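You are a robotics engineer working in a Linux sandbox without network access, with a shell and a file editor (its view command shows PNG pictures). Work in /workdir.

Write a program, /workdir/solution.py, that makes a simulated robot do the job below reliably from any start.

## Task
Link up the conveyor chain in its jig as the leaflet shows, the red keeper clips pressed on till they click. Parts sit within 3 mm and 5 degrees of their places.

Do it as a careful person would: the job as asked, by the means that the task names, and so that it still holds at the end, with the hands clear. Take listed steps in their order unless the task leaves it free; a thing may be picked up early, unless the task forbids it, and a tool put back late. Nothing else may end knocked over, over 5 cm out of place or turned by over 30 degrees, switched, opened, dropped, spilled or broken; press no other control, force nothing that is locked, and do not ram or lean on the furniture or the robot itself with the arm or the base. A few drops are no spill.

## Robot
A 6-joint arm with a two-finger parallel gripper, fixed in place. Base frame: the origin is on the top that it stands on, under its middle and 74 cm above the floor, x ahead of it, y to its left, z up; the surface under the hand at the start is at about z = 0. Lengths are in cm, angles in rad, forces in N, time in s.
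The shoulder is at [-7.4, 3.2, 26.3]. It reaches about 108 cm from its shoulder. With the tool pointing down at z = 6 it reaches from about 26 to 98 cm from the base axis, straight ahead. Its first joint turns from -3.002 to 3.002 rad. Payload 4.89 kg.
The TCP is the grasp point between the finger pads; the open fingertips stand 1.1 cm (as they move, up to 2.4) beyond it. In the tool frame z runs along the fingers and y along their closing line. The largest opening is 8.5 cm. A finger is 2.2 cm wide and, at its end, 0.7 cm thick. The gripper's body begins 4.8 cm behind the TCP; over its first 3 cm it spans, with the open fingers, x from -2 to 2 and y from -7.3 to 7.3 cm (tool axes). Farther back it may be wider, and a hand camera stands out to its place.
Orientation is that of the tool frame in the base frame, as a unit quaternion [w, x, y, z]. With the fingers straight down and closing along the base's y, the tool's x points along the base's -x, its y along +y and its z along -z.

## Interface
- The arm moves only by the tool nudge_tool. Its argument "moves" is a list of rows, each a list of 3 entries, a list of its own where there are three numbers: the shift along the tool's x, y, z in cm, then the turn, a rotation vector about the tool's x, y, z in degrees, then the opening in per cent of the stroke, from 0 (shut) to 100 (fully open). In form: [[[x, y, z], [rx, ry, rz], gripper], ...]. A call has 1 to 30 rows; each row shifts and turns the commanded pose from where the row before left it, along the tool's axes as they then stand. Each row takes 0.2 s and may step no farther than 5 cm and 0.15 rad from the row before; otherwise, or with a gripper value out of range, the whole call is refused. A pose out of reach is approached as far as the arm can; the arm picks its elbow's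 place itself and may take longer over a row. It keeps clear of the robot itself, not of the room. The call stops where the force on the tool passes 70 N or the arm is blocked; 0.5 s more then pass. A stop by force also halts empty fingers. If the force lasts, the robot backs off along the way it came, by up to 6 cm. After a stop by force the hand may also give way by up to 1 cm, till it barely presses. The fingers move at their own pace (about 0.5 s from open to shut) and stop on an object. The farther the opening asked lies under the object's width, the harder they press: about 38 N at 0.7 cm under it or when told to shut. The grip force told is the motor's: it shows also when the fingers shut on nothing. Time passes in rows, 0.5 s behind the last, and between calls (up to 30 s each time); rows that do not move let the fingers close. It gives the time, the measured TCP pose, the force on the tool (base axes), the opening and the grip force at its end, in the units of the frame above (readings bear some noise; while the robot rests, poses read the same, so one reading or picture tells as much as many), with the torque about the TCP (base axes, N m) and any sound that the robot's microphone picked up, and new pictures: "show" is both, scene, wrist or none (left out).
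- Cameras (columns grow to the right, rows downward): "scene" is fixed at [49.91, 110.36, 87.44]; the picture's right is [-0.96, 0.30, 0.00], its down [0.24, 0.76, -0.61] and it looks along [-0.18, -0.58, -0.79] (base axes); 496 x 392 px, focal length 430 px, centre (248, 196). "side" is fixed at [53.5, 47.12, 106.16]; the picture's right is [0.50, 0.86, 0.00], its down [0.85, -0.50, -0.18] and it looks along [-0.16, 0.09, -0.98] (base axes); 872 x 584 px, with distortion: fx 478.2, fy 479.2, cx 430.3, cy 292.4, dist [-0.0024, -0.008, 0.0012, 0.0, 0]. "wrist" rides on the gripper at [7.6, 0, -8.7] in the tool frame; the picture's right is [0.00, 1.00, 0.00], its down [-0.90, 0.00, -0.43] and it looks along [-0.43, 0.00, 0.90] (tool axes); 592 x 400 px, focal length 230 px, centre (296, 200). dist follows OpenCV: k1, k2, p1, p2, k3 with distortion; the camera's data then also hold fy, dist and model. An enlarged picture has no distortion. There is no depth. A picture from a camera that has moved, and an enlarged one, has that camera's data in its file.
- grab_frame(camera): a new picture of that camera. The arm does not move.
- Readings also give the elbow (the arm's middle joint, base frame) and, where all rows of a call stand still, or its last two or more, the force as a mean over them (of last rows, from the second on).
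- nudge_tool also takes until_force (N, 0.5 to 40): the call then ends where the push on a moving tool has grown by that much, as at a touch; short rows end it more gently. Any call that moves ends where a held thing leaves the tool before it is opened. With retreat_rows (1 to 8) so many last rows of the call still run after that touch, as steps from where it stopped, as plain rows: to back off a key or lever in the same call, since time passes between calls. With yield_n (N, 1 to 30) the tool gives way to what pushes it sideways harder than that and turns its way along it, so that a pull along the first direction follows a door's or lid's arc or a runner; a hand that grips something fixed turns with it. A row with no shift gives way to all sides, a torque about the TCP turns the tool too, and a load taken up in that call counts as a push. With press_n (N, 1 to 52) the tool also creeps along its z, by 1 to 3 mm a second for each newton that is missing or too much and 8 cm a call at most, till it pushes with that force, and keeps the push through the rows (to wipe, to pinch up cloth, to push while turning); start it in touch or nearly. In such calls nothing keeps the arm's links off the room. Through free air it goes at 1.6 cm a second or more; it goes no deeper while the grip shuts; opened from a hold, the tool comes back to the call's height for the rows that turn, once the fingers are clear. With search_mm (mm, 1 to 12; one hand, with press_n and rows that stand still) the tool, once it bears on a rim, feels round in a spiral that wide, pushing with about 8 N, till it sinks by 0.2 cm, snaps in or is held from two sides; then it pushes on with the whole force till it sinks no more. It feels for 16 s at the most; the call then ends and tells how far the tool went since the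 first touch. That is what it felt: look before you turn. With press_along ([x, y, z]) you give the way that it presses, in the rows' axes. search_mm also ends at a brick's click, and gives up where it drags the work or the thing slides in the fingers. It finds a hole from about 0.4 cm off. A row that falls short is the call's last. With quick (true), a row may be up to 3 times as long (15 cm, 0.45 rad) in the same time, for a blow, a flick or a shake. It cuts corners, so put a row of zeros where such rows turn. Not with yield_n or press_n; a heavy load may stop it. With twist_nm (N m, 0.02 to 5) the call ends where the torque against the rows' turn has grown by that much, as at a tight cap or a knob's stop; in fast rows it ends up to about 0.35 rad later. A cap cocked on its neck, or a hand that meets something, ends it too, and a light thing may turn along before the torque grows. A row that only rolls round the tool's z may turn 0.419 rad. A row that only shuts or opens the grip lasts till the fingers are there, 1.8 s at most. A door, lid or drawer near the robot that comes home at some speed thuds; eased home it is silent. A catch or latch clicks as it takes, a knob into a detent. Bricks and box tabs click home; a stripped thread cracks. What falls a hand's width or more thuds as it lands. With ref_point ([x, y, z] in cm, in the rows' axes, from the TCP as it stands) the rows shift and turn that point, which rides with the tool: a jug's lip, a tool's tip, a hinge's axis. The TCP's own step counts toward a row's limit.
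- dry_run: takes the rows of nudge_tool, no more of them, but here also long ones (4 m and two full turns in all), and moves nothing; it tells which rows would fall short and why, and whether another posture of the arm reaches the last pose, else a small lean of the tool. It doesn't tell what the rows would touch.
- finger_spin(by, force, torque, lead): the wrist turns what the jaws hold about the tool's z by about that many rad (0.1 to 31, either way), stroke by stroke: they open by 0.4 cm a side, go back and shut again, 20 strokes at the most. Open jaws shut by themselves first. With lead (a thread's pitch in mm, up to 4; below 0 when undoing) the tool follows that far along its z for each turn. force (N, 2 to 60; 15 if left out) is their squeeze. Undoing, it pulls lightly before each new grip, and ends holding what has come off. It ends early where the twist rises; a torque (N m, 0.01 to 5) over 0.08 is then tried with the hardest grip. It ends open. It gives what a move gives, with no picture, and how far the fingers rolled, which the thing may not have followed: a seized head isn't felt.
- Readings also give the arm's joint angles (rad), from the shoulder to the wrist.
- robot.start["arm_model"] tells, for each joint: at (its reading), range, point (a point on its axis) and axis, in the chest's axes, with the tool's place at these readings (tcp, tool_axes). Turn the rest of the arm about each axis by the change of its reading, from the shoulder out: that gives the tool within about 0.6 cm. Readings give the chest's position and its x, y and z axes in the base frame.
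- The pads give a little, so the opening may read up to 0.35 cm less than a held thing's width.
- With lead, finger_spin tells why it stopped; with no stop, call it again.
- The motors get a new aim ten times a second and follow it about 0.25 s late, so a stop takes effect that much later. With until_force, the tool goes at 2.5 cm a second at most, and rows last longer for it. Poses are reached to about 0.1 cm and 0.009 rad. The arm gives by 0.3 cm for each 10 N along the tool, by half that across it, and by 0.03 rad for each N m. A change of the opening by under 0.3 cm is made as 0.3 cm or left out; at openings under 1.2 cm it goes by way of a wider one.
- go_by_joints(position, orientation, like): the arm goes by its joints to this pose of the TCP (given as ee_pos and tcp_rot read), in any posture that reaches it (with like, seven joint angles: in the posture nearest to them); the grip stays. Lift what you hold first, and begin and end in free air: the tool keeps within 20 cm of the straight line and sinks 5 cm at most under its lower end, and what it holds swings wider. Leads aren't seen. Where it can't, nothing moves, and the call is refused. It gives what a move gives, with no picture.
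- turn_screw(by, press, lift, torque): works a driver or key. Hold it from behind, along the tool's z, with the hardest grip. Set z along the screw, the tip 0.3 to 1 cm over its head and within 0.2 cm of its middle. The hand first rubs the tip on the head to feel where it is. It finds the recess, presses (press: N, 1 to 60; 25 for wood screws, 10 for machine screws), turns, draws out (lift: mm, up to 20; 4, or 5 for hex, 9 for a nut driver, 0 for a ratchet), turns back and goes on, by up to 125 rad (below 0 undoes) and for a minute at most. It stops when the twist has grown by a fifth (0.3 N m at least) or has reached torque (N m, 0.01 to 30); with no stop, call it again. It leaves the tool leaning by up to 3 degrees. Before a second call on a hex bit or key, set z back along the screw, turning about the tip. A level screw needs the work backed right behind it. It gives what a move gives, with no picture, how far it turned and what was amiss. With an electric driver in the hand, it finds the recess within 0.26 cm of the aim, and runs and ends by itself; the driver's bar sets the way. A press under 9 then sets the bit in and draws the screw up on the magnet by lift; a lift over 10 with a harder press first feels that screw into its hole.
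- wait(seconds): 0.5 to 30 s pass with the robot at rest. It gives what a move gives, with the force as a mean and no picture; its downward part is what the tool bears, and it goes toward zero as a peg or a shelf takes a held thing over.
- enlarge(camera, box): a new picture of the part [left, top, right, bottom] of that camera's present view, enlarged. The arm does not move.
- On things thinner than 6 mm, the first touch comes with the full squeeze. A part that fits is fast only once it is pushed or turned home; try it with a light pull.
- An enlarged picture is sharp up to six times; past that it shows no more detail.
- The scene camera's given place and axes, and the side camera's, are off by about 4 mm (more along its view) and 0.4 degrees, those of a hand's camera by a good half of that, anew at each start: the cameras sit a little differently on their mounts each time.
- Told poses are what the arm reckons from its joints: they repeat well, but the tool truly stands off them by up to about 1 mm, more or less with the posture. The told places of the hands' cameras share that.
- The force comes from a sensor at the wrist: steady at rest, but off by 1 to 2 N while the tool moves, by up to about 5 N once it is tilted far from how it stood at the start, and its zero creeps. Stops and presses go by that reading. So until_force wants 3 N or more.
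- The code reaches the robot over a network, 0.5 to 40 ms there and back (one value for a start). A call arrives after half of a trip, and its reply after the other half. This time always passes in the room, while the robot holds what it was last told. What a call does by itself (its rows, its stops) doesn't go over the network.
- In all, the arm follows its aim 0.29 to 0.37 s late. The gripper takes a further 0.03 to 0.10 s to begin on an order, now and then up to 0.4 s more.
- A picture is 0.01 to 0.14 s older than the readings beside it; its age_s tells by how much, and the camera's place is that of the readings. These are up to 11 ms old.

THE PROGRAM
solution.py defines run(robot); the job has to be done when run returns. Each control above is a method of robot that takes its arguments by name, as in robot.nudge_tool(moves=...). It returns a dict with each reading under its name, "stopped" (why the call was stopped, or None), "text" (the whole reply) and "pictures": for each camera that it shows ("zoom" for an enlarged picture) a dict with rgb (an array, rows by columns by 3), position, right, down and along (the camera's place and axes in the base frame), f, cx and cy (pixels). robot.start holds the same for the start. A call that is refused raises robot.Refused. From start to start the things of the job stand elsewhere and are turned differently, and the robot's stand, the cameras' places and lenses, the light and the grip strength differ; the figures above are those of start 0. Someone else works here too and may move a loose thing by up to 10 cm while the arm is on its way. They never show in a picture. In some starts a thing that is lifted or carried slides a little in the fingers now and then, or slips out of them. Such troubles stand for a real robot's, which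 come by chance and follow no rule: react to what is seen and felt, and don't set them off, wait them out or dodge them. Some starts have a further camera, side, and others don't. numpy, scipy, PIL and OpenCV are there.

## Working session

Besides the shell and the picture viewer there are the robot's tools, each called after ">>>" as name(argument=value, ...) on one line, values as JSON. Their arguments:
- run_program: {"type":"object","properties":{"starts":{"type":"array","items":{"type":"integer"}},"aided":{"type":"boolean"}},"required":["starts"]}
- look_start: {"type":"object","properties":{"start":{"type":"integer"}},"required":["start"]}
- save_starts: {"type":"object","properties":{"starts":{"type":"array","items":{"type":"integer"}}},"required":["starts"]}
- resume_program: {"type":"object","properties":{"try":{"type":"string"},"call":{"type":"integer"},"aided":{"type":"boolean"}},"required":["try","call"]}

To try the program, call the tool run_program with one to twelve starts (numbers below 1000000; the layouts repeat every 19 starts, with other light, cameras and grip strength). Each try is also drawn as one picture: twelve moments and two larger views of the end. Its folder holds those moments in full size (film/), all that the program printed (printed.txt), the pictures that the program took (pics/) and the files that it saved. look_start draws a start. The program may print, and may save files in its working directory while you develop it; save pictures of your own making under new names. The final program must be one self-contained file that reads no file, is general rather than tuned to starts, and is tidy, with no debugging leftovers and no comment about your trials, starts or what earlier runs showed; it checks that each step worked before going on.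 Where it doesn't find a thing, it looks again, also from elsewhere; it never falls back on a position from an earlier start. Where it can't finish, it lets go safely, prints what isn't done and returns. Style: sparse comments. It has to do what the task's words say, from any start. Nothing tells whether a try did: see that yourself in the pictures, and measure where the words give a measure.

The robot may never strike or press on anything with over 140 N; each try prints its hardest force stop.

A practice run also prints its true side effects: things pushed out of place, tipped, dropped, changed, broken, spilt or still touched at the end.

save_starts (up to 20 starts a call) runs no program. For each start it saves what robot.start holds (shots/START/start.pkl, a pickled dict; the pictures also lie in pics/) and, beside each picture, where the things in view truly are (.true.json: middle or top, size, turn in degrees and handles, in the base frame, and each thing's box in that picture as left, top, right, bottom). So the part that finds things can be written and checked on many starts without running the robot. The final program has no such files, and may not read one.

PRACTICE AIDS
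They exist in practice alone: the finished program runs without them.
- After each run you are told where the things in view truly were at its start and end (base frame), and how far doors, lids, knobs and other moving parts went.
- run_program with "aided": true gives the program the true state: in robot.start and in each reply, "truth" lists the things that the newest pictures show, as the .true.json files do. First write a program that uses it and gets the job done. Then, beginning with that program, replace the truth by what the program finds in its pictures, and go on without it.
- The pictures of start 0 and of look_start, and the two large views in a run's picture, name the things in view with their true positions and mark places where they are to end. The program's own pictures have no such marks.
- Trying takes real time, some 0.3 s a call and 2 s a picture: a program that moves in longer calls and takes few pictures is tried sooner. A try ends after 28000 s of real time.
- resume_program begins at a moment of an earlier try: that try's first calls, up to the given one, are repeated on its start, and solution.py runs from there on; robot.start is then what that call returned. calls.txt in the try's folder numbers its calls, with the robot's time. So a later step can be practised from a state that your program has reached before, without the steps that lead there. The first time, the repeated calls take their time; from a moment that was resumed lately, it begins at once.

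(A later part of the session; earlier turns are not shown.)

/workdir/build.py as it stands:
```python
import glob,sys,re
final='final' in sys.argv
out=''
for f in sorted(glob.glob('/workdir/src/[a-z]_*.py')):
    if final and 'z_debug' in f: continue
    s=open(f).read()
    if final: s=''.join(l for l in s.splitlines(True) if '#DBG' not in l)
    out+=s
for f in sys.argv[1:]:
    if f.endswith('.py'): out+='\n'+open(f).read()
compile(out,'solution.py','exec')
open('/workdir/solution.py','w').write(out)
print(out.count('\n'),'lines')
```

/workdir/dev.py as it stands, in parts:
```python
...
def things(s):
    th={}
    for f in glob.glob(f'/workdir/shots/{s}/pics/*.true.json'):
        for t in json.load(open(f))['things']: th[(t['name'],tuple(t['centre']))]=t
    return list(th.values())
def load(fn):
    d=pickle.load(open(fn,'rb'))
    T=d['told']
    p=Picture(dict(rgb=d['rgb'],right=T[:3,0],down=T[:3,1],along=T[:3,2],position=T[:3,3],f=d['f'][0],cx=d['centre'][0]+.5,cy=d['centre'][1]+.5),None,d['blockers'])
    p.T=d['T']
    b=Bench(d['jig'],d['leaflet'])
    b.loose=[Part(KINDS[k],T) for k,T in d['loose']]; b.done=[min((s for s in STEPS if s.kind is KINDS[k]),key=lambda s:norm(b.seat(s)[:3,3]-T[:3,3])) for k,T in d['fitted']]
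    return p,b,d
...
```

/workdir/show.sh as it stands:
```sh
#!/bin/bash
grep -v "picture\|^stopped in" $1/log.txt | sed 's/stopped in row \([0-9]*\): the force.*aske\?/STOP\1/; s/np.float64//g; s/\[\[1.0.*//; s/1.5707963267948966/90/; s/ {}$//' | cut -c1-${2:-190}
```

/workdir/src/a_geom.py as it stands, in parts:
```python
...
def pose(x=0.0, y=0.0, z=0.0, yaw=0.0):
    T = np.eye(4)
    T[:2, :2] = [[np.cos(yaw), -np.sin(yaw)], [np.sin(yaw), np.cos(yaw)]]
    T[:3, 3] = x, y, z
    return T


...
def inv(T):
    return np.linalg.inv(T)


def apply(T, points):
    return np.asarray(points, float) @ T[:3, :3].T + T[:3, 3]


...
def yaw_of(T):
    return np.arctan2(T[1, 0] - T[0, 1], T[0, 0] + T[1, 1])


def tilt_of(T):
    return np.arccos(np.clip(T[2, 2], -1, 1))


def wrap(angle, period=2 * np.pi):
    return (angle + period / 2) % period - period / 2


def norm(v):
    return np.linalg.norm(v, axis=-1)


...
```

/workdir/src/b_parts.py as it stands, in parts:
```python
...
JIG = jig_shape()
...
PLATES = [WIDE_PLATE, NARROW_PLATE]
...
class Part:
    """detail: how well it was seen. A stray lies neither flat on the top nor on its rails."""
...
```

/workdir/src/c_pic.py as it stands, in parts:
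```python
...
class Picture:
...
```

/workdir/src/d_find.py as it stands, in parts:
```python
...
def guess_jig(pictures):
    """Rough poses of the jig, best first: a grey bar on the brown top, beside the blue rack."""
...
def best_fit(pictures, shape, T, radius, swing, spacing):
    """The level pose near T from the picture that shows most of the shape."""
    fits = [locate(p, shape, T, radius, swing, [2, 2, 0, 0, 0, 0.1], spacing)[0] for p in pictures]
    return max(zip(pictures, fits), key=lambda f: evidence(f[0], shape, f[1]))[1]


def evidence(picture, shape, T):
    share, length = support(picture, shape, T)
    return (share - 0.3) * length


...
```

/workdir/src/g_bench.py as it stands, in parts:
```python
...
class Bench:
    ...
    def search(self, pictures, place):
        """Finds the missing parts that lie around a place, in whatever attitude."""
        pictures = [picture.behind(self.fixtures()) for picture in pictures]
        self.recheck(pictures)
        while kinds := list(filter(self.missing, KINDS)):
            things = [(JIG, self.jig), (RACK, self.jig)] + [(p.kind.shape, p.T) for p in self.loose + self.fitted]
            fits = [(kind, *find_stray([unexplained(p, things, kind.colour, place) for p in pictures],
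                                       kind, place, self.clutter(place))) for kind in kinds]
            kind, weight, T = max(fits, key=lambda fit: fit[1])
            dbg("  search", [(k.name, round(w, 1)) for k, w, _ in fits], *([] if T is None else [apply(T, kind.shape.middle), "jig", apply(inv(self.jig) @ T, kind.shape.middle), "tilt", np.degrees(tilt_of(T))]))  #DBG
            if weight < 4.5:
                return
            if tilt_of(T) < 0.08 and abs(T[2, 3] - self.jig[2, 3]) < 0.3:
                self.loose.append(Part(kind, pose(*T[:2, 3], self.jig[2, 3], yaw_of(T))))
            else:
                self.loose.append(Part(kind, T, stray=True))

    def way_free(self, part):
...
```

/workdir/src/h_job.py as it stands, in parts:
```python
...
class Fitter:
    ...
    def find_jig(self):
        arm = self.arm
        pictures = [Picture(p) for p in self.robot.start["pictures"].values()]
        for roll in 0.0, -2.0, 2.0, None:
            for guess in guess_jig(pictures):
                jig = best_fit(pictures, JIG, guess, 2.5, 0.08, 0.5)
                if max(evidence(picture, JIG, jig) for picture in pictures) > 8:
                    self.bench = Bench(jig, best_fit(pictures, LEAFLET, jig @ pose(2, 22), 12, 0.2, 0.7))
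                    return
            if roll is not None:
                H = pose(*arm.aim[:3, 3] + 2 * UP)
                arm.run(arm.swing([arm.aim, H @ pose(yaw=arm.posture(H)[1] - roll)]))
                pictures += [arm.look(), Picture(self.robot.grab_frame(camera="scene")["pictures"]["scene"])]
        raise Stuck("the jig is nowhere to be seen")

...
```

```bash
cd /workdir; pkill -f t30.py; ls shots; cat fake.py | head -60; cat t30.py; python - <<'E'
import pickle
d=pickle.load(open('shots/3/start.pkl','rb'))
print(d.keys()); print({k:list(v.keys()) for k,v in d['pictures'].items()})
import json,glob
for f in glob.glob('shots/3/pics/*.true.json')[:1]: print(open(f).read()[:1500])
E
```

```text
0
1
10
11
12
13
14
15
16
17
18
2
3
37
38
4
47
48
49
5
50
51
52
53
54
55
56
57
58
6
60
61
62
63
64
7
8
9
exec(open('/workdir/dev.py').read())
class Fake:
    """moves without a simulator, to check the planner"""
    class Refused(Exception): pass
    def __init__(s,n):
        s.start=pickle.load(open(f'/workdir/shots/{n}/start.pkl','rb')); s.now=dict(s.start)
        w,x,y,z=s.now['tcp_rot']; s.T=turned(Rotation.from_quat([x,y,z,w]).as_rotvec(),s.now['ee_pos']); s.rows=0
    def nudge_tool(s,moves,**k):
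        assert len(moves)<=30
        for d,r,g in moves:
            assert norm(np.array(d))<5 and norm(np.radians(r))<.15,(d,r)
            s.T=s.T@turned(np.radians(r),d); s.rows+=1
        x,y,z,w=Rotation.from_matrix(s.T[:3,:3]).as_quat()
        s.now=dict(s.now,ee_pos=s.T[:3,3].tolist(),tcp_rot=[w,x,y,z],width=g*.0855,stopped=None)
        return s.now
import sys; a=sys.argv[1:]; sys.argv=sys.argv[:1]
exec(open('fake.py').read()); src=open('t28.py').read(); exec(src[src.index('def cases'):src.index("if __name__")])
import os
def dbg(*a): print('     ',*[round(float(x),2) if isinstance(x,(float,np.floating)) else x for x in a])
def dbg_picture(*a,**k): pass
def dbg_call(*a,**k): pass
for name,t,ps,b,d in cases(a[0] if a else 'runs/01[67]_*/drop*.pkl'):
    kind=KINDS[t['kind']]; t0=time.time()
    print(name,kind.name,'tilt',t['tilt'],t['centre'])
    cache=f'tmp/stray_{name}.pkl'
    if not os.path.exists(cache):
        b.search(ps,np.r_[d['place'][:2],2]); pickle.dump([(KINDS.index(q.kind),q.T,q.stray) for q in b.loose],open(cache,'wb'))
    b.loose=[Part(KINDS[k],T,0,s) for k,T,s in pickle.load(open(cache,'rb'))]
    q=min(b.loose,key=lambda q:norm(q.centre-t['centre'])); t1=time.time()
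    j=Fitter(Fake(0)); j.bench=b; j.arm.aim=d['hand']
    g=j.best_grasp(q,next(s for s in STEPS if s.kind is q.kind))
    if g:
        H,T=set_down(q.kind,g.G,min(g.width+1.4,STROKE))
        print(f'   {q.kind.name} err {norm(q.centre-t["centre"]):.2f} stray {q.stray} w {g.width:.2f} cost {g.cost:.1f} open {g.opening:.1f} lean {np.degrees(tilt_of(q.T@inv(g.G))):.0f} askew {np.degrees(tilt_of(g.G)):.0f} slide {g.slide} -> lean {np.degrees(tilt_of(H)):.0f} tilt {np.degrees(tilt_of(T)):.0f} drop {Part(q.kind,T).foot:.1f} | {t1-t0:.0f}s {time.time()-t1:.0f}s',flush=True)
    else: print('   NO GRASP',q.kind.name,q.stray,norm(q.centre-t['centre']),round(time.time()-t1))
dict_keys(['stopped', 'text', 'time', 'ee_pos', 'tcp_rot', 'wrist_force', 'ft_torque', 'width', 'grasp_force', 'joint angles', 'elbow', 'chest position', 'chest axes', 'pictures', 'arm_model'])
{'scene': ['position', 'right', 'down', 'along', 'f', 'cx', 'cy', 'age_s', 'rgb'], 'wrist': ['position', 'right', 'down', 'along', 'f', 'cx', 'cy', 'age_s', 'rgb'], 'side': ['position', 'right', 'down', 'along', 'f', 'cx', 'cy', 'fy', 'dist', 'model', 'age_s', 'rgb']}
{"time_s": 0.0, "things": [{"name": "wide pin link", "centre": [34.7, 3.9, 2.1], "size": [7.4, 4.7, 4.2], "yaw": 145.0, "tilt": 0, "foot_top_z": [0.0, 4.2], "box": [145, 119, 178, 152]}, {"name": "wide side plate", "centre": [34.2, 28.6, 1.4], "size": [7.4, 4.7, 0.4], "yaw": 45.0, "tilt": 0, "foot_top_z": [1.2, 1.6], "box": [257, 117, 289, 150]}, {"name": "narrow pin link", "centre": [21.1, 24.4, 2.1], "size": [7.4, 2.3, 4.2], "yaw": 57.0, "tilt": 0, "foot_top_z": [0.0, 4.2], "box": [232, 46, 269, 76]}, {"name": "narrow side plate", "centre": [41.8, 35.5, 1.4], "size": [7.4, 2.3, 0.4], "yaw": 49.0, "tilt": 0, "foot_top_z": [1.2, 1.6], "box": [293, 154,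 320, 178]}, {"name": "wide pin link", "centre": [27.4, 17.4, 2.1], "size": [7.4, 4.7, 4.2], "yaw": 159.0, "tilt": 0, "foot_top_z": [0.0, 4.2], "box": [205, 80, 234, 117]}, {"name": "wide side plate", "centre": [49.1, 43.5, 1.4], "size": [7.4, 4.7, 0.4], "yaw": 45.0, "tilt": 0, "foot_top_z": [1.2, 1.6], "box": [323, 184, 352, 210]}, {"name": "black roller link", "centre": [81.6, 46.6, 1.2], "size": [7.9, 2.9, 2.4], "yaw": 20.0, "tilt": 0, "foot_top_z": [0.0, 2.4], "box": [333, 281, 347, 304]}, {"name": "black roller link", "centre": [73.3, 28.1, 1.2], "size": [7.9, 2.9, 2.4], "yaw": 18.0, "tilt": 0, "foot_top_z": [0.0, 2.4], "box": [270, 259, 286, 284]}, {"name": "black roller link", "centre": [65.1, 58.5, 1.2], "size": [7.9, 2.9, 2.4], "yaw": -168.0, "tilt": 0, "foot_top_z": [0.0, 2.4]}, {"name": "black roller link", "centre": 
```

```bash
cd /workdir; cat > t31.py <<'E'
import sys; a=sys.argv[1:]; sys.argv=sys.argv[:1]
exec(open('fake.py').read())
import os
starts=sorted(int(s) for s in os.listdir('shots'))
if a: starts=[int(x) for x in a]
def true_jig(s):
    # from the plates on the rack: rough only
    th=[t for t in things(s) if 'side plate' in t['name']]
    return np.mean([t['centre'] for t in th],0)
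for s in starts:
    st=pickle.load(open(f'shots/{s}/start.pkl','rb'))
    out=[]
    for cams in (('scene','wrist','side'),('scene','wrist')):
        t0=time.time()
        pictures=[Picture(st['pictures'][c]) for c in cams if c in st['pictures']]
        r=[]
        for guess in guess_jig(pictures):
            jig=best_fit(pictures,JIG,guess,2.5,.08,.5)
            r.append((max(evidence(p,JIG,jig) for p in pictures),jig))
        out.append(r)
    ref=max(out[0],key=lambda x:x[0])[1]
    print(s,'rack off',apply(inv(ref),true_jig(s)).round(1),*[' | '+' '.join(f'{e:.0f}({norm(j[:2,3]-ref[:2,3]):.1f},{np.degrees(wrap(yaw_of(j)-yaw_of(ref))):.0f})' for e,j in r) for r in out],flush=True)
E
timeout 570 python t31.py
```

```text
0 rack off [-0.1 12.9  1.4]  | 78(0.0,0) 4(30.4,179) -39(2.3,26)  | 57(0.3,0) 5(30.5,179) -41(3.0,25)
1 rack off [ 0.  13.2  1.4]  | 90(0.0,0) -8(29.3,180) -36(2.1,24)  | 67(0.4,-0) -14(30.1,180) -36(2.1,24)
2 rack off [ 0.7 13.2  1.4]  | 84(0.0,0) 1(27.1,179) -7(27.2,179)  | 84(0.0,-0) -13(25.7,179) -38(3.0,34)
3 rack off [-0.3 13.5  1.4]  | 80(0.0,0) -8(30.4,-180) -26(8.6,-8)  | 61(0.4,0) -10(30.5,-180) -34(9.4,-14)
4 rack off [ 0.5 13.5  1.4]  | 89(0.0,0) -9(30.2,-179) -39(2.0,31)  | 68(0.3,0) -9(30.2,-179) -42(9.9,-20)
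5 rack off [-0.2 13.3  1.4]  | 79(0.0,0) -4(29.4,-179) -36(4.0,25)  | 66(0.5,-1) -4(29.4,-179) -37(3.0,25)
6 rack off [-0.7 13.5  1.4]  | 82(0.0,0) -30(8.5,-10) -23(8.0,25)  | 66(0.8,-0) -30(8.5,-10) -23(8.0,25)
7 rack off [-0.1 13.4  1.4]  | 84(0.0,0) -3(28.2,180) -39(8.6,-20)  | 57(0.9,-0) -3(28.2,180) -39(7.8,-21)
8 rack off [-1.1 14.   1.4]  | 64(0.0,0) 7(28.7,179) -36(8.7,21)  | 64(0.0,0) -3(27.7,178) -33(28.5,171)
9 rack off [-1.  13.7  1.4]  | 91(0.0,0) 0(27.6,180) -39(8.4,-30)  | 63(2.1,-0) 0(27.6,180) -39(3.2,34)
10 rack off [-0.1 13.8  1.4]  | 95(0.0,0) -16(9.7,10) -0(28.2,-180)  | 50(1.3,-0) -17(9.7,9) -21(7.1,-15)
11 rack off [-0.3 13.3  1.4]  | 86(0.0,0) -2(26.4,-177) -9(27.0,-177)  | 62(0.7,-0) -2(26.4,-177) -35(2.5,25)
12 rack off [ 0.1 12.9  1.4]  | 72(0.0,0) -6(28.2,179) -23(10.8,8)  | 61(0.5,0) -8(27.9,179) -23(10.8,8)
13 rack off [ 0.5 13.1  1.4]  | 94(0.0,0) -27(7.3,25) -9(31.3,-179)  | 60(1.3,-0) -27(7.3,25) -40(8.4,-25)
14 rack off [-0.3 12.9  1.4]  | 87(0.0,0) -7(29.8,180) -39(17.1,24)  | 59(0.6,-1) -40(14.8,20) -17(30.6,180)
15 rack off [ 0.6 13.4  1.4]  | 92(0.0,0) -2(27.4,-178) -41(2.1,30)  | 75(0.8,-0) -2(27.4,-178) -42(1.1,25)
16 rack off [ 0.4 13.4  1.4]  | 79(0.0,0) -37(10.0,-14) -2(29.8,179)  | 67(0.2,-0) -37(10.0,-14) -43(4.2,-40)
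17 rack off [-0.2 13.2  1.4]  | 86(0.0,0) 6(30.2,-179) -30(10.0,-9)  | 72(0.4,0) 6(30.2,-179) -28(10.0,-9)
18 rack off [-0.3 14.2  1.4]  | 93(0.0,0) -3(29.4,179) -31(11.0,-8)  | 65(0.7,0) -3(29.4,179) -31(11.0,-8)
37 rack off [ 0.2 13.5  1.4]  | 73(0.0,0) -17(30.4,180) -35(4.4,-30)  | 69(0.6,-0) -21(29.4,179) -36(8.9,22)
38 rack off [-0.  13.1  1.4]  | 82(0.0,0) -9(30.8,180) -39(5.1,-25)  | 64(0.3,0) 9(31.3,180) -40(2.7,-30)
47 rack off [-0.8 13.6  1.4]  | 82(0.0,0) -5(28.0,180) -15(26.8,180)  | 51(0.6,0) -5(28.0,180) -34(27.9,176)
48 rack off [ 0.6 13.5  1.4]  | 86(0.0,0) 1(29.5,-179) -33(9.8,-15)  | 56(0.6,-0) -2(28.3,-180) -33(9.8,-15)
49 rack off [ 0.2 13.   1.4]  | 89(0.0,0) -40(9.6,-27) 2(25.2,-176)  | 58(0.4,-0) -42(8.0,-27) -13(24.7,-88)
50 rack off [-0.1 13.1  1.4]  | 81(0.0,0) 0(28.2,179) -33(9.5,9)  | 62(0.2,-0) 0(28.2,179) 8(10.4,1)
51 rack off [-0.2 13.5  1.4]  | 79(0.0,0) -34(7.4,13) 4(29.6,-179)  | 57(0.3,0) -36(10.0,29) -35(19.3,40)
52 rack off [-0.1 13.7  1.4]  | 86(0.0,0) 0(31.6,180) -35(10.5,16)  | 52(0.8,0) 0(31.6,180) -36(14.9,16)
53 rack off [-0.3 13.4  1.4]  | 88(0.0,0) -4(28.0,-177) -37(8.1,26)  | 64(1.0,1) -6(28.4,-177) -38(8.3,25)
54 rack off [-0.4 13.3  1.4]  | 78(0.0,0) 3(31.2,180) -32(9.8,-14)  | 73(0.3,0) 1(31.1,-180) -40(11.2,-21)
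55 rack off [-1.  13.1  1.4]  | 90(0.0,0) -10(31.2,-179) -32(30.2,-170)  | 60(0.8,-0) -5(30.7,-179) -39(3.8,25)
56 rack off [ 0.3 13.9  1.4]  | 80(0.0,0) -35(11.5,-16) -1(29.2,179)  | 80(0.0,-0) -35(11.5,-16) -1(29.2,179)
57 rack off [-0.4 13.1  1.4]  | 90(0.0,0) -0(30.3,-180) -12(0.8,26)  | 52(0.8,0) -11(0.9,26) -10(1.8,-25)
58 rack off [-0.  12.5  1.4]  | 92(0.0,0) -1(29.2,-180) -29(29.9,178)  | 78(0.5,0) -3(28.4,-180) -35(25.8,164)
60 rack off [-0.2 13.9  1.4]  | 81(0.0,0) -35(8.5,-15) -2(30.2,-180)  | 59(1.7,0) -30(8.8,-9) -2(31.3,-180)
61 rack off [-0.2 12.9  1.4]  | 92(0.0,0) -2(30.7,-180) -42(9.9,25)  | 66(0.1,-1) -2(30.7,-180) -43(10.9,-36)
62 rack off [-0.1 13.6  1.4]  | 84(0.0,0) -0(28.3,-180) -5(2.8,28)  | 56(2.2,-0) -0(28.3,-180) -21(13.7,-54)
63 rack off [-0.2 13.8  1.4]  | 93(0.0,0) -3(31.3,-179) -30(7.3,-10)  | 74(0.1,-1) -18(30.4,180) -30(6.6,-11)
64 rack off [ 0.2 12.9  1.4]  | 86(0.0,0) -0(27.7,180) -3(11.3,-35)  | 63(0.9,0) -0(27.7,180) -0(7.8,-25)
```

```bash
cd /workdir; sed -i 's/for picture in pictures) > 8:/for picture in pictures) > 22:/' src/h_job.py
python - <<'E'
import re
p='/workdir/src/g_bench.py'; s=open(p).read()
old='''            if tilt_of(T) < 0.08 and abs(T[2, 3] - self.jig[2, 3]) < 0.3:
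                self.loose.append(Part(kind, pose(*T[:2, 3], self.jig[2, 3], yaw_of(T))))
            else:
                self.loose.append(Part(kind, T, stray=True))
'''
new='''            _, y, z = apply(inv(self.jig), T[:3, 3])
            level = 1.2 if kind in PLATES and 11 < y < 16.5 else 0.0
            if tilt_of(T) < 0.08 and abs(z - level) < 0.3:
                self.loose.append(Part(kind, pose(*T[:2, 3], self.jig[2, 3] + level, yaw_of(T))))
            else:
                self.loose.append(Part(kind, T, stray=True))
'''
assert old in s
open(p,'w').write(s.replace(old,new))
E
python build.py
```

```text
1855 lines
```

>>> run_program(starts=[32,41,45,37,38,24])

```text
start 32: the program ran to its end; ended at 692 s after 353 calls; force stops 0; side effects: none; picture: runs/019_start32/film.png
truly, at the start (base frame, cm): wide pin link middle [45.7, -44.6, 2.1], turned 22.0 degrees; wide side plate middle [44.2, -3.7, 1.4], turned -2.0 degrees; narrow pin link middle [35.2, 10.4, 2.1], turned -30.0 degrees; narrow side plate middle [55.1, -4.3, 1.4], turned 4.0 degrees; wide pin link middle [34.2, -5.0, 2.1], turned -130.0 degrees; wide side plate middle [65.5, -4.0, 1.4], turned 0.0 degrees; black roller link middle [80.9, -34.0, 1.2], turned -123.0 degrees; black roller link middle [72.6, 1.6, 1.2], turned 2.0 degrees; black roller link middle [84.5, -17.6, 1.2], turned 131.0 degrees; black roller link middle [78.2, -8.3, 1.2], turned 0.0 degrees; yellow vee carrier middle [23.2, -4.7, 1.2], turned 102.0 degrees; yellow vee carrier middle [89.0, -4.0, 1.2], turned 94.0 degrees; red keeper clip middle [66.3, -24.3, 0.5], turned 8.0 degrees; red keeper clip middle [43.7, -28.4, 0.5], turned -164.0 degrees; red keeper clip middle [59.6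, -39.0, 0.5], turned 110.0 degrees; leaflet middle [64.8, 15.6, 13.3], turned 1.0 degrees
truly, at the end (base frame, cm): wide pin link middle [44.9, -16.3, 2.9], turned 0.0 degrees; wide side plate middle [44.9, -16.3, 3.8], turned 0.0 degrees; narrow pin link middle [55.0, -17.5, 2.9], turned -180.0 degrees; narrow side plate middle [55.1, -17.5, 3.8], turned 0.0 degrees; wide pin link middle [65.2, -16.3, 2.9], turned 0.0 degrees; wide side plate middle [65.2, -16.3, 3.8], turned 0.0 degrees; black roller link middle [70.2, -17.5, 2.4], turned -180.0 degrees; black roller link middle [39.8, -17.5, 2.4], turned -1.0 degrees; black roller link middle [49.9, -17.6, 2.4], turned 0.0 degrees; black roller link middle [60.1, -17.5, 2.4], turned 0.0 degrees; yellow vee carrier middle [65.2, -13.8, 2.4], turned 0.0 degrees; yellow vee carrier middle [44.9, -13.9, 2.4], turned 0.0 degrees; red keeper clip middle [55.0, -17.5, 4.5], turned 0.0 degrees; red keeper clip middle [44.9, -17.6, 4.5], turned 180.0 degrees; red keeper clip middle [65.2, -17.5, 4.5], turned -180.0 degrees; leaflet middle [64.8, 15.6, 13.3], turned 1.0 degrees
vee carrier: the grip missed
vee carrier: stopped in row 6: the held thing left the tool; the commanded pose 
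The chain is linked up and its three clips are on.

start 41: the program ran to its end; ended at 999 s after 438 calls; force stops 0; side effects: none; picture: runs/019_start41/film.png
truly, at the start (base frame, cm): wide pin link middle [34.7, 3.9, 2.1], turned 145.0 degrees; wide side plate middle [34.2, 28.6, 1.4], turned 45.0 degrees; narrow pin link middle [21.1, 24.4, 2.1], turned 57.0 degrees; narrow side plate middle [41.8, 35.5, 1.4], turned 49.0 degrees; wide pin link middle [27.4, 17.4, 2.1], turned 159.0 degrees; wide side plate middle [49.1, 43.5, 1.4], turned 45.0 degrees; black roller link middle [81.6, 46.6, 1.2], turned 20.0 degrees; black roller link middle [73.3, 28.1, 1.2], turned 18.0 degrees; black roller link middle [65.1, 58.5, 1.2], turned -168.0 degrees; black roller link middle [74.0, 40.2, 1.2], turned 159.0 degrees; yellow vee carrier middle [47.9, 2.0, 1.2], turned -62.0 degrees; yellow vee carrier middle [59.1, 49.5, 1.2], turned 36.0 degrees; red keeper clip middle [55.9, 13.9, 0.5], turned 124.0 degrees; red keeper clip middle [71.6, 50.1, 0.5], turned -143.0 degrees; red keeper clip middle [87.2, 38.4, 0.5], turned -143.0 degrees; leaflet middle [29.0, 51.1, 13.3], turned 45.0 degrees
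truly, at the end (base frame, cm): wide pin link middle [57.6, 34.5, 2.9], turned 45.0 degrees; wide side plate middle [43.2, 20.1, 3.8], turned 45.0 degrees; narrow pin link middle [51.3, 26.5, 2.9], turned 45.0 degrees; narrow side plate middle [51.3, 26.4, 3.8], turned 45.0 degrees; wide pin link middle [43.2, 20.1, 2.9], turned 45.0 degrees; wide side plate middle [57.6, 34.5, 3.8], turned 45.0 degrees; black roller link middle [62.0, 37.3, 2.4], turned 45.0 degrees; black roller link middle [47.7, 22.8, 2.4], turned -135.0 degrees; black roller link middle [40.5, 15.7, 2.4], turned -135.0 degrees; black roller link middle [54.9, 30.1, 2.4], turned -135.0 degrees; yellow vee carrier middle [41.4, 21.8, 2.4], turned 45.0 degrees; yellow vee carrier middle [55.8, 36.2, 2.4], turned 45.0 degrees; red keeper clip middle [51.3, 26.5, 4.5], turned -135.0 degrees; red keeper clip middle [44.1, 19.3, 4.5], turned -135.0 degrees; red keeper clip middle [58.5, 33.7, 4.5], turned -135.0 degrees; leaflet middle [29.0, 51.1, 13.3], turned 45.0 degrees
wide pin link: stopped in row 6: the held thing left the tool; the commanded pos
wide pin link: stopped in row 6: the held thing left the tool; the commanded pos
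roller link: stopped in row 8: the held thing left the tool; the commanded pose 
roller link: stopped in row 6: the held thing left the tool; the commanded pose 
narrow side plate: stopped in row 5: the held thing left the tool; the commanded
The chain is linked up and its three clips are on.

start 45: the program ran to its end; ended at 1000 s after 335 calls; force stops 0; side effects: none; picture: runs/019_start45/film.png
truly, at the start (base frame, cm): wide pin link middle [42.7, 36.5, 2.1], turned 21.0 degrees; wide side plate middle [8.9, 44.6, 1.4], turned 85.0 degrees; narrow pin link middle [26.2, 27.4, 2.1], turned 102.0 degrees; narrow side plate middle [10.5, 54.7, 1.4], turned 90.0 degrees; wide pin link middle [9.4, 32.5, 2.1], turned 157.0 degrees; wide side plate middle [8.5, 65.5, 1.4], turned 81.0 degrees; black roller link middle [42.1, 84.2, 1.2], turned -96.0 degrees; black roller link middle [14.6, 81.0, 1.2], turned 42.0 degrees; black roller link middle [10.8, 93.2, 1.2], turned -8.0 degrees; black roller link middle [25.0, 90.3, 1.2], turned -65.0 degrees; yellow vee carrier middle [-5.0, 27.7, 1.2], turned -62.0 degrees; yellow vee carrier middle [34.1, 61.5, 1.2], turned -113.0 degrees; red keeper clip middle [31.3, 39.9, 0.5], turned 39.0 degrees; red keeper clip middle [31.9, 49.1, 0.5], turned 23.0 degrees; red keeper clip middle [49.0, 63.3, 0.5], turned -147.0 degrees
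truly, at the end (base frame, cm): wide pin link middle [21.3, 44.8, 2.9], turned 90.0 degrees; wide side plate middle [8.9, 44.6, 1.4], turned 85.0 degrees; narrow pin link middle [22.5, 55.0, 2.9], turned 90.0 degrees; narrow side plate middle [10.5, 54.7, 1.4], turned 90.0 degrees; wide pin link middle [21.3, 65.1, 2.9], turned 91.0 degrees; wide side plate middle [8.5, 65.5, 1.4], turned 81.0 degrees; black roller link middle [22.5, 39.8, 2.4], turned -90.0 degrees; black roller link middle [22.5, 49.9, 2.4], turned -90.0 degrees; black roller link middle [22.5, 70.2, 2.4], turned -90.0 degrees; black roller link middle [22.6, 60.1, 2.4], turned -90.0 degrees; yellow vee carrier middle [-5.0, 27.7, 1.2], turned -62.0 degrees; yellow vee carrier middle [18.9, 44.8, 2.4], turned 90.0 degrees; red keeper clip middle [31.3, 39.9, 0.5], turned 39.0 degrees; red keeper clip middle [31.9, 49.1, 0.5], turned 23.0 degrees; red keeper clip middle [49.0, 63.3, 0.5], turned -147.0 degrees; leaflet middle [-9.9, 55.0, 13.3], turned 90.0 degrees
roller link: stopped in row 5: the held thing left the tool; the commanded pose 
vee carrier: none found that can be picked up
vee carrier: none found that can be picked up
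vee carrier: none found that can be picked up
vee carrier: none found that can be picked up
vee carrier: none found that can be picked up
vee carrier: none found that can be picked up
vee carrier: none found that can be picked up
vee carrier: none found that can be picked up
vee carrier: none found that can be picked up
vee carrier: none found that can be picked up
vee carrier: none found that can be picked up
vee carrier: none found that can be picked up
vee carrier: none found that can be picked up
vee carrier: none found that can be picked up
vee carrier: none found that can be picked up
vee carrier: none found that can be picked up
Stopped: too many attempts
Not done: the vee carrier at 2 pitches from the jig's middle
Not done: the narrow side plate at 0 pitches from the jig's middle
Not done: the wide side plate at -2 pitches from the jig's middle
Not done: the wide side plate at 2 pitches from the jig's middle
Not done: the keeper clip at 0 pitches from the jig's middle
Not done: the keeper clip at -2 pitches from the jig's middle
Not done: the keeper clip at 2 pitches from the jig's middle

start 37: the program ran to its end; ended at 297 s after 171 calls; force stops 0; side effects: none; picture: runs/019_start37/film.png
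truly, at the start (base frame, cm): wide pin link middle [22.1, -26.4, 2.1], turned -9.0 degrees; wide side plate middle [41.6, -44.4, 1.4], turned -96.0 degrees; narrow pin link middle [8.3, -41.8, 2.1], turned -130.0 degrees; narrow side plate middle [41.4, -55.2, 1.4], turned -87.0 degrees; wide pin link middle [8.2, -28.7, 2.1], turned -84.0 degrees; wide side plate middle [40.8, -65.0, 1.4], turned -87.0 degrees; black roller link middle [19.2, -84.2, 1.2], turned -72.0 degrees; black roller link middle [23.1, -94.2, 1.2], turned -79.0 degrees; black roller link middle [16.7, -70.1, 1.2], turned -50.0 degrees; black roller link middle [35.0, -95.5, 1.2], turned 53.0 degrees; yellow vee carrier middle [38.7, -20.9, 1.2], turned -81.0 degrees; yellow vee carrier middle [47.9, -81.2, 1.2], turned -171.0 degrees; red keeper clip middle [15.9, -60.7, 0.5], turned -126.0 degrees; red keeper clip middle [19.9, -47.1, 0.5], turned -81.0 degrees; red keeper clip middle [34.1, -84.2, 0.5], turned -38.0 degrees
truly, at the end (base frame, cm): wide pin link middle [22.1, -26.4, 2.1], turned -9.0 degrees; wide side plate middle [41.6, -44.4, 1.4], turned -96.0 degrees; narrow pin link middle [8.1, -41.9, 2.1], turned -130.0 degrees; narrow side plate middle [41.4, -55.2, 1.4], turned -87.0 degrees; wide pin link middle [8.2, -28.7, 2.1], turned -84.0 degrees; wide side plate middle [40.8, -65.0, 1.4], turned -87.0 degrees; black roller link middle [19.2, -84.2, 1.2], turned -72.0 degrees; black roller link middle [23.1, -94.2, 1.2], turned -79.0 degrees; black roller link middle [16.7, -70.1, 1.2], turned -50.0 degrees; black roller link middle [35.0, -95.5, 1.2], turned 53.0 degrees; yellow vee carrier middle [38.7, -20.9, 1.2], turned -81.0 degrees; yellow vee carrier middle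 [47.9, -81.2, 1.2], turned -171.0 degrees; red keeper clip middle [15.9, -60.7, 0.5], turned -126.0 degrees; red keeper clip middle [19.9, -47.1, 0.5], turned -81.0 degrees; red keeper clip middle [34.1, -84.2, 0.5], turned -38.0 degrees
narrow pin link: stopped in row 6: the held thing left the tool; the commanded p
narrow pin link: no steady look at it
narrow pin link: no steady look at it
narrow pin link: no steady look at it
narrow pin link: no steady look at it
narrow pin link: no steady look at it
narrow pin link: no steady look at it
narrow pin link: no steady look at it
narrow pin link: no steady look at it
narrow pin link: no steady look at it
narrow pin link: no steady look at it
narrow pin link: no steady look at it
narrow pin link: no steady look at it
narrow pin link: no steady look at it
narrow pin link: no steady look at it
narrow pin link: no steady look at it
Stopped: too many attempts
Not done: the narrow pin link at 0 pitches from the jig's middle
Not done: the wide pin link at -2 pitches from the jig's middle
Not done: the wide pin link at 2 pitches from the jig's middle
Not done: the roller link at -1 pitches from the jig's middle
Not done: the roller link at 1 pitches from the jig's middle
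Not done: the roller link at -3 pitches from the jig's middle
Not done: the roller link at 3 pitches from the jig's middle
Not done: the vee carrier at -2 pitches from the jig's middle
Not done: the vee carrier at 2 pitches from the jig's middle
Not done: the narrow side plate at 0 pitches from the jig's middle
Not done: the wide side plate at -2 pitches from the jig's middle
Not done: the wide side plate at 2 pitches from the jig's middle
Not done: the keeper clip at 0 pitches from the jig's middle
Not done: the keeper clip at -2 pitches from the jig's middle
Not done: the keeper clip at 2 pitches from the jig's middle

start 38: the program ran to its end; ended at 613 s after 319 calls; force stops 0; side effects: none; picture: runs/019_start38/film.png
truly, at the start (base frame, cm): wide pin link middle [40.3, 24.8, 2.1], turned 160.0 degrees; wide side plate middle [9.3, 44.2, 1.4], turned 96.0 degrees; narrow pin link middle [30.6, 37.2, 2.1], turned 59.0 degrees; narrow side plate middle [10.2, 55.0, 1.4], turned 90.0 degrees; wide pin link middle [5.9, 24.4, 2.1], turned -95.0 degrees; wide side plate middle [9.0, 65.5, 1.4], turned 90.0 degrees; black roller link middle [32.7, 86.0, 1.2], turned -165.0 degrees; black roller link middle [39.4, 62.5, 1.2], turned 39.0 degrees; black roller link middle [41.1, 71.9, 1.2], turned 173.0 degrees; black roller link middle [6.5, 75.8, 1.2], turned -158.0 degrees; yellow vee carrier middle [16.3, 29.4, 1.2], turned -134.0 degrees; yellow vee carrier middle [31.8, 75.7, 1.2], turned -75.0 degrees; red keeper clip middle [32.4, 52.6, 0.5], turned 24.0 degrees; red keeper clip middle [38.3, 35.4, 0.5], turned 83.0 degrees; red keeper clip middle [20.5, 82.3, 0.5], turned 45.0 degrees; leaflet middle [-11.0, 54.6, 13.3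], turned 89.0 degrees
truly, at the end (base frame, cm): wide pin link middle [21.3, 44.9, 2.9], turned 90.0 degrees; wide side plate middle [21.3, 44.9, 3.8], turned 90.0 degrees; narrow pin link middle [22.5, 55.1, 2.9], turned -90.0 degrees; narrow side plate middle [22.5, 55.0, 3.8], turned 90.0 degrees; wide pin link middle [21.3, 65.2, 2.9], turned 90.0 degrees; wide side plate middle [21.3, 65.2, 3.8], turned 90.0 degrees; black roller link middle [22.5, 70.3, 2.4], turned -90.0 degrees; black roller link middle [22.5, 49.9, 2.4], turned 90.0 degrees; black roller link middle [22.5, 60.1, 2.4], turned 90.0 degrees; black roller link middle [22.5, 39.8, 2.4], turned -90.0 degrees; yellow vee carrier middle [18.9, 44.9, 2.4], turned 90.0 degrees; yellow vee carrier middle [18.8, 65.2, 2.4], turned 90.0 degrees; red keeper clip middle [22.5, 55.1, 4.5], turned 90.0 degrees; red keeper clip middle [22.5, 44.9, 4.5], turned 90.0 degrees; red keeper clip middle [22.5, 65.2, 4.5], turned 90.0 degrees; leaflet middle [-11.0, 54.6, 13.3], turned 89.0 degrees
The chain is linked up and its three clips are on.

start 24: the program ran to its end; ended at 683 s after 335 calls; force stops 0; side effects: none; picture: runs/019_start24/film.png
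truly, at the start (base frame, cm): wide pin link middle [35.6, 50.5, 2.1], turned 169.0 degrees; wide side plate middle [7.9, 44.2, 1.4], turned 92.0 degrees; narrow pin link middle [32.5, 33.5, 2.1], turned 64.0 degrees; narrow side plate middle [10.0, 55.0, 1.4], turned 90.0 degrees; wide pin link middle [10.4, 22.3, 2.1], turned 170.0 degrees; wide side plate middle [8.8, 65.5, 1.4], turned 90.0 degrees; black roller link middle [8.5, 89.0, 1.2], turned 16.0 degrees; black roller link middle [26.2, 81.9, 1.2], turned -117.0 degrees; black roller link middle [2.9, 61.8, 1.2], turned -86.0 degrees; black roller link middle [28.8, 90.7, 1.2], turned -155.0 degrees; yellow vee carrier middle [10.0, 32.1, 1.2], turned 40.0 degrees; yellow vee carrier middle [3.9, 76.3, 1.2], turned 114.0 degrees; red keeper clip middle [32.8, 40.7, 0.5], turned -169.0 degrees; red keeper clip middle [47.2, 75.1, 0.5], turned 118.0 degrees; red keeper clip middle [33.6, 68.9, 0.5], turned 34.0 degrees
truly, at the end (base frame, cm): wide pin link middle [21.1, 44.9, 2.9], turned 90.0 degrees; wide side plate middle [21.1, 44.9, 3.8], turned 90.0 degrees; narrow pin link middle [22.3, 55.1, 2.9], turned 90.0 degrees; narrow side plate middle [22.3, 55.1, 3.8], turned 90.0 degrees; wide pin link middle [21.1, 65.2, 2.9], turned 90.0 degrees; wide side plate middle [21.1, 65.2, 3.8], turned 90.0 degrees; black roller link middle [22.3, 39.8, 2.4], turned -90.0 degrees; black roller link middle [22.3, 60.1, 2.4], turned -90.0 degrees; black roller link middle [22.3, 50.0, 2.4], turned -90.0 degrees; black roller link middle [22.3, 70.3, 2.4], turned -90.0 degrees; yellow vee carrier middle [18.6, 44.9, 2.4], turned 90.0 degrees; yellow vee carrier middle [18.6, 65.2, 2.4], turned 91.0 degrees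; red keeper clip middle [22.4, 44.9, 4.5], turned -90.0 degrees; red keeper clip middle [22.3, 65.2, 4.5], turned 90.0 degrees; red keeper clip middle [22.3, 55.1, 4.5], turned 90.0 degrees; leaflet middle [-10.9, 55.5, 13.3], turned 92.0 degrees
vee carrier: stopped in row 6: the held thing left the tool; the commanded pose 
The chain is linked up and its three clips are on.
```

```bash
cd /workdir; ./show.sh runs/019_start37 230 | head -50; echo; ./show.sh runs/019_start45 230 | grep -n -A25 "TROUBLE" | grep -v "call\|lined\|down\|in hand\|jig error" | head -70
```

```text
[  7|  25] calibrated [ 27.494 -54.866  -0.031] -90.13 [ 0.166  0.045 -0.658] [ 0.331 -0.135  0.167] [0.62, 0.69, 0.7, 0.73, 0.61, 0.62]
[ 11|  72] survey 15 [('keeper clip', [15.8, -60.9]), ('keeper clip', [19.9, -47.3]), ('roller link', [16.6, -70.3]), ('narrow pin link', [8.4, -41.8]), ('wide pin link', [8.4, -28.6]), ('vee carrier', [38.8, -20.8]), ('wide pin l
[ 11|  72] ===== narrow pin link 0
[ 12|  79] pick narrow pin link  [  8.215 -41.871   2.019] 49.518 w 5.87 cost 0.0 open 7.47 direct True lean 0.0 askew 0.0 slide [0. 0. 0.]
[ 14|  82]    call 20 {'until_force': 5} t 69.0 hand [  8.18 -41.87   3.33] F [ 0.3  0.  -0.4] w 7.43 
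[ 15|  83]    call 6 {'until_force': 3.5} t 70.9 hand [  8.16 -41.89   2.81] F [ 0.5  0.6 -0.6] w 7.43 
[ 16|  84]   gripped 5.84 33.8 off [0.016 0.065 0.044] [-0.3, 0.0, 0.8]
[ 17|  85]    call 6 {} t 73.9 hand [  8.21 -41.82   9.35] F [ 0.1  0.1 -0.7] w 4.83 stopped in row 6: the held thing left the tool; the commande
[ 17|  85] TROUBLE narrow pin link stopped in row 6: the held thing left the tool; the commanded pose is now the measured one hand [  8.21 -41.82   9.35] jig [-13.002 -19.314   9.381]
[ 18|  86] ===== narrow pin link 0
[ 21|  93]   forgot wide pin link [  8.354 -28.61    2.019] ((0.4017115968277626), (135.36))
[ 21| 139]   search [('wide pin link', (12.3)), ('narrow pin link', (20.1))] [  8.148 -41.939   2.022] jig [-12.883 -19.375   2.053] tilt 0.265
[ 21| 167]   search [('wide pin link', (12.3))] [  8.225 -28.78    1.985] jig [-26.042 -19.328   2.016] tilt 0.683
[ 25| 193] TROUBLE narrow pin link no steady look at it hand [  7.58 -42.29  14.98] jig [-12.531 -19.943  15.011]
[ 26| 194] ===== narrow pin link 0
[ 30| 211] TROUBLE narrow pin link no steady look at it hand [  7.58 -42.29  14.98] jig [-12.531 -19.943  15.011]
[ 31| 212] ===== narrow pin link 0
[ 35| 228] TROUBLE narrow pin link no steady look at it hand [  7.58 -42.29  14.98] jig [-12.531 -19.943  15.011]
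[ 36| 229] ===== narrow pin link 0
[ 40| 244] TROUBLE narrow pin link no steady look at it hand [  7.58 -42.29  14.98] jig [-12.531 -19.943  15.011]
[ 41| 245] ===== narrow pin link 0
[ 45| 260] TROUBLE narrow pin link no steady look at it hand [  7.58 -42.29  14.98] jig [-12.531 -19.943  15.011]
[ 46| 261] ===== narrow pin link 0
[ 50| 280] TROUBLE narrow pin link no steady look at it hand [  7.58 -42.29  14.98] jig [-12.531 -19.943  15.011]
[ 51| 281] ===== narrow pin link 0
[ 55| 297] TROUBLE narrow pin link no steady look at it hand [  7.58 -42.29  14.98] jig [-12.531 -19.943  15.011]
[ 56| 298] ===== narrow pin link 0
[ 60| 313] TROUBLE narrow pin link no steady look at it hand [  7.58 -42.29  14.98] jig [-12.531 -19.943  15.011]
[ 61| 314] ===== narrow pin link 0
[ 65| 328] TROUBLE narrow pin link no steady look at it hand [  7.58 -42.29  14.98] jig [-12.531 -19.943  15.011]
[ 66| 329] ===== narrow pin link 0
[ 70| 345] TROUBLE narrow pin link no steady look at it hand [  7.58 -42.29  14.98] jig [-12.531 -19.943  15.011]
[ 71| 345] ===== narrow pin link 0
[ 75| 362] TROUBLE narrow pin link no steady look at it hand [  7.58 -42.29  14.98] jig [-12.531 -19.943  15.011]
[ 76| 363] ===== narrow pin link 0
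[ 80| 381] TROUBLE narrow pin link no steady look at it hand [  7.58 -42.29  14.98] jig [-12.531 -19.943  15.011]
[ 81| 382] ===== narrow pin link 0
[ 85| 397] TROUBLE narrow pin link no steady look at it hand [  7.58 -42.29  14.98] jig [-12.531 -19.943  15.011]
[ 86| 398] ===== narrow pin link 0
[ 90| 412] TROUBLE narrow pin link no steady look at it hand [  7.58 -42.29  14.98] jig [-12.531 -19.943  15.011]
[ 91| 413] ===== narrow pin link 0
[ 95| 427] TROUBLE narrow pin link no steady look at it hand [  7.58 -42.29  14.98] jig [-12.531 -19.943  15.011]

62:[ 81| 196] TROUBLE roller link stopped in row 5: the held thing left the tool; the commanded pose is now the measured one hand [25.11 89.9   8.6 ] jig [34.884 -2.618  8.614]
63-[ 82| 197] ===== roller link 1
64-[ 86| 221]   search [('roller link', (31.3))] [24.989 90.476  1.165] jig [35.461 -2.497  1.179] tilt 0.37
65-[ 87| 231] pick roller link  [24.965 90.485  1.186] -68.371 w 2.29 cost 2.628 open 3.89 direct False lean 12.0 askew 12.0 slide [0. 0. 0.]
68-[ 91| 236]   gripped 2.24 27.7 off [ 0.044 -0.056  0.03 ] [0.4, -0.4, 1.2]
71-[ 95| 245]   parked [46.479 49.009 -0.014] dz 0.055 lean 12.082 tilt 0.0 drop -0.0
72-[ 97| 248] ===== roller link 1
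73-[ 98| 258] pick roller link  [46.431 49.15   1.186] 83.831 w 2.29 cost 0.0 open 3.89 direct True lean 0.0 askew 0.0 slide [0. 0. 0.]
76-[102| 265]   gripped 2.24 26.5 off [-0.012  0.02   0.044] [-0.3, 0.2, 1.5]
82-[113| 281]   seated? roller link [-0.001 -0.037  0.058] [-0.016  0.279  0.262] (0.6594783371383429, 60.96)
83-[113| 281] ===== roller link -3
84-[114| 287] pick roller link  [42.017 84.239  1.186] 84.404 w 2.29 cost 2.629 open 3.89 direct False lean 12.0 askew 12.0 slide [0. 0. 0.]
87-[118| 291]   gripped 2.24 27.5 off [0.008 0.038 0.037] [0.8, -0.1, 1.3]
--
133:[177| 399] TROUBLE vee carrier none found that can be picked up hand [19.08 44.78  8.45] jig [-10.238   3.397   8.464]
134-[178| 399] ===== vee carrier 2
135-[181| 415]   search [('vee carrier', (23.1))] [-4.984 27.71   1.268] jig [-27.315  27.456   1.281] tilt 0.387
136:[181| 415] TROUBLE vee carrier none found that can be picked up hand [-4.54 28.57 17.28] jig [-26.455  27.012  17.294]
137-[182| 418] ===== vee carrier 2
138-[186| 437]   search [('vee carrier', (22.2))] [-4.995 27.708  1.303] jig [-27.317  27.466   1.317] tilt 0.28
139:[186| 437] TROUBLE vee carrier none found that can be picked up hand [-4.43 28.65 17.44] jig [-26.375  26.902  17.454]
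140-[187| 440] ===== vee carrier 2
141-[192| 466]   search [('vee carrier', (23.0))] [-4.996 27.701  1.264] jig [-27.325  27.468   1.278] tilt 0.555
142:[192| 466] TROUBLE vee carrier none found that can be picked up hand [-4.35 28.65 17.44] jig [-26.375  26.822  17.454]
143-[193| 471] ===== vee carrier 2
144-[197| 491]   search [('vee carrier', (23.1))] [-4.988 27.722  1.277] jig [-27.303  27.459   1.291] tilt 0.395
145:[197| 491] TROUBLE vee carrier none found that can be picked up hand [-4.45 28.61 17.34] jig [-26.415  26.922  17.354]
146-[198| 494] ===== vee carrier 2
147-[203| 524]   search [('vee carrier', (22.4))] [-4.987 27.697  1.282] jig [-27.328  27.459   1.296] tilt 0.455
148:[203| 524] TROUBLE vee carrier none found that can be picked up hand [-4.45 28.62 17.41] jig [-26.405  26.922  17.424]
149-[204| 529] ===== vee carrier 2
150-[208| 550]   search [('vee carrier', (22.7))] [-4.988 27.699  1.261] jig [-27.326  27.46    1.275] tilt 0.358
151:[208| 550] TROUBLE vee carrier none found that can be picked up hand [-4.44 28.58 17.48] jig [-26.445  26.912  17.494]
152-[209| 553] ===== vee carrier 2
153-[213| 573]   search [('vee carrier', (23.4))] [-4.984 27.708  1.267] jig [-27.317  27.456   1.281] tilt 0.411
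154:[213| 574] TROUBLE vee carrier none found that can be picked up hand [-4.43 28.63 17.37] jig [-26.395  26.902  17.384]
155-[214| 577] ===== vee carrier 2
156-[218| 597]   search [('vee carrier', (22.9))] [-4.973 27.712  1.266] jig [-27.313  27.445   1.28 ] tilt 0.429
157:[218| 597] TROUBLE vee carrier none found that can be picked up hand [-4.47 28.62 17.51] jig [-26.405  26.942  17.524]
158-[219| 600] ===== vee carrier 2
159-[223| 620]   search [('vee carrier', (23.9))] [-4.981 27.708  1.267] jig [-27.318  27.452   1.281] tilt 0.416
160:[223| 620] TROUBLE vee carrier none found that can be picked up hand [-4.37 28.51 17.52] jig [-26.515  26.842  17.534]
161-[224| 623] ===== vee carrier 2
162-[228| 642]   search [('vee carrier', (23.4))] [-4.98  27.716  1.283] jig [-27.309  27.452   1.297] tilt 0.413
163:[228| 642] TROUBLE vee carrier none found that can be picked up hand [-4.41 28.57 17.5 ] jig [-26.455  26.882  17.514]
164-[229| 645] ===== vee carrier 2
165-[234| 670]   search [('vee carrier', (22.4))] [-4.978 27.702  1.254] jig [-27.323  27.45    1.268] tilt 0.426
166:[234| 670] TROUBLE vee carrier none found that can be picked up hand [-4.39 28.6  17.43] jig [-26.425  26.862  17.444]
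167-[235| 674] ===== vee carrier 2
168-[239| 694]   search [('vee carrier', (23.1))] [-4.976 27.708  1.283] jig [-27.318  27.448   1.297] tilt 0.356
169:[239| 694] TROUBLE vee carrier none found that can be picked up hand [-4.35 28.54 17.4 ] jig [-26.485  26.822  17.414]
170-[240| 696] ===== vee carrier 2
171-[244| 715]   search [('vee carrier', (24.0))] [-4.988 27.708  1.242] jig [-27.317  27.46    1.256] tilt 0.379
172:[244| 715] TROUBLE vee carrier none found that can be picked up hand [-4.42 28.65 17.48] jig [-26.375  26.892  17.494]
173-[245| 718] ===== vee carrier 2
174-[249| 736]   search [('vee carrier', (23.2))] [-4.98  27.694  1.237] jig [-27.332  27.452   1.251] tilt 0.376
175:[249| 736] TROUBLE vee carrier none found that can be picked up hand [-4.4  28.64 17.45] jig [-26.385  26.872  17.464]
176-[250| 739] ===== vee carrier 2
177-[254| 759]   search [('vee carrier', (22.6))] [-4.986 27.708  1.237] jig [-27.318  27.458   1.251] tilt 0.365
178:[254| 760] TROUBLE vee carrier none found that can be picked up hand [-4.43 28.68 17.42] jig [-26.345  26.902  17.434]
```

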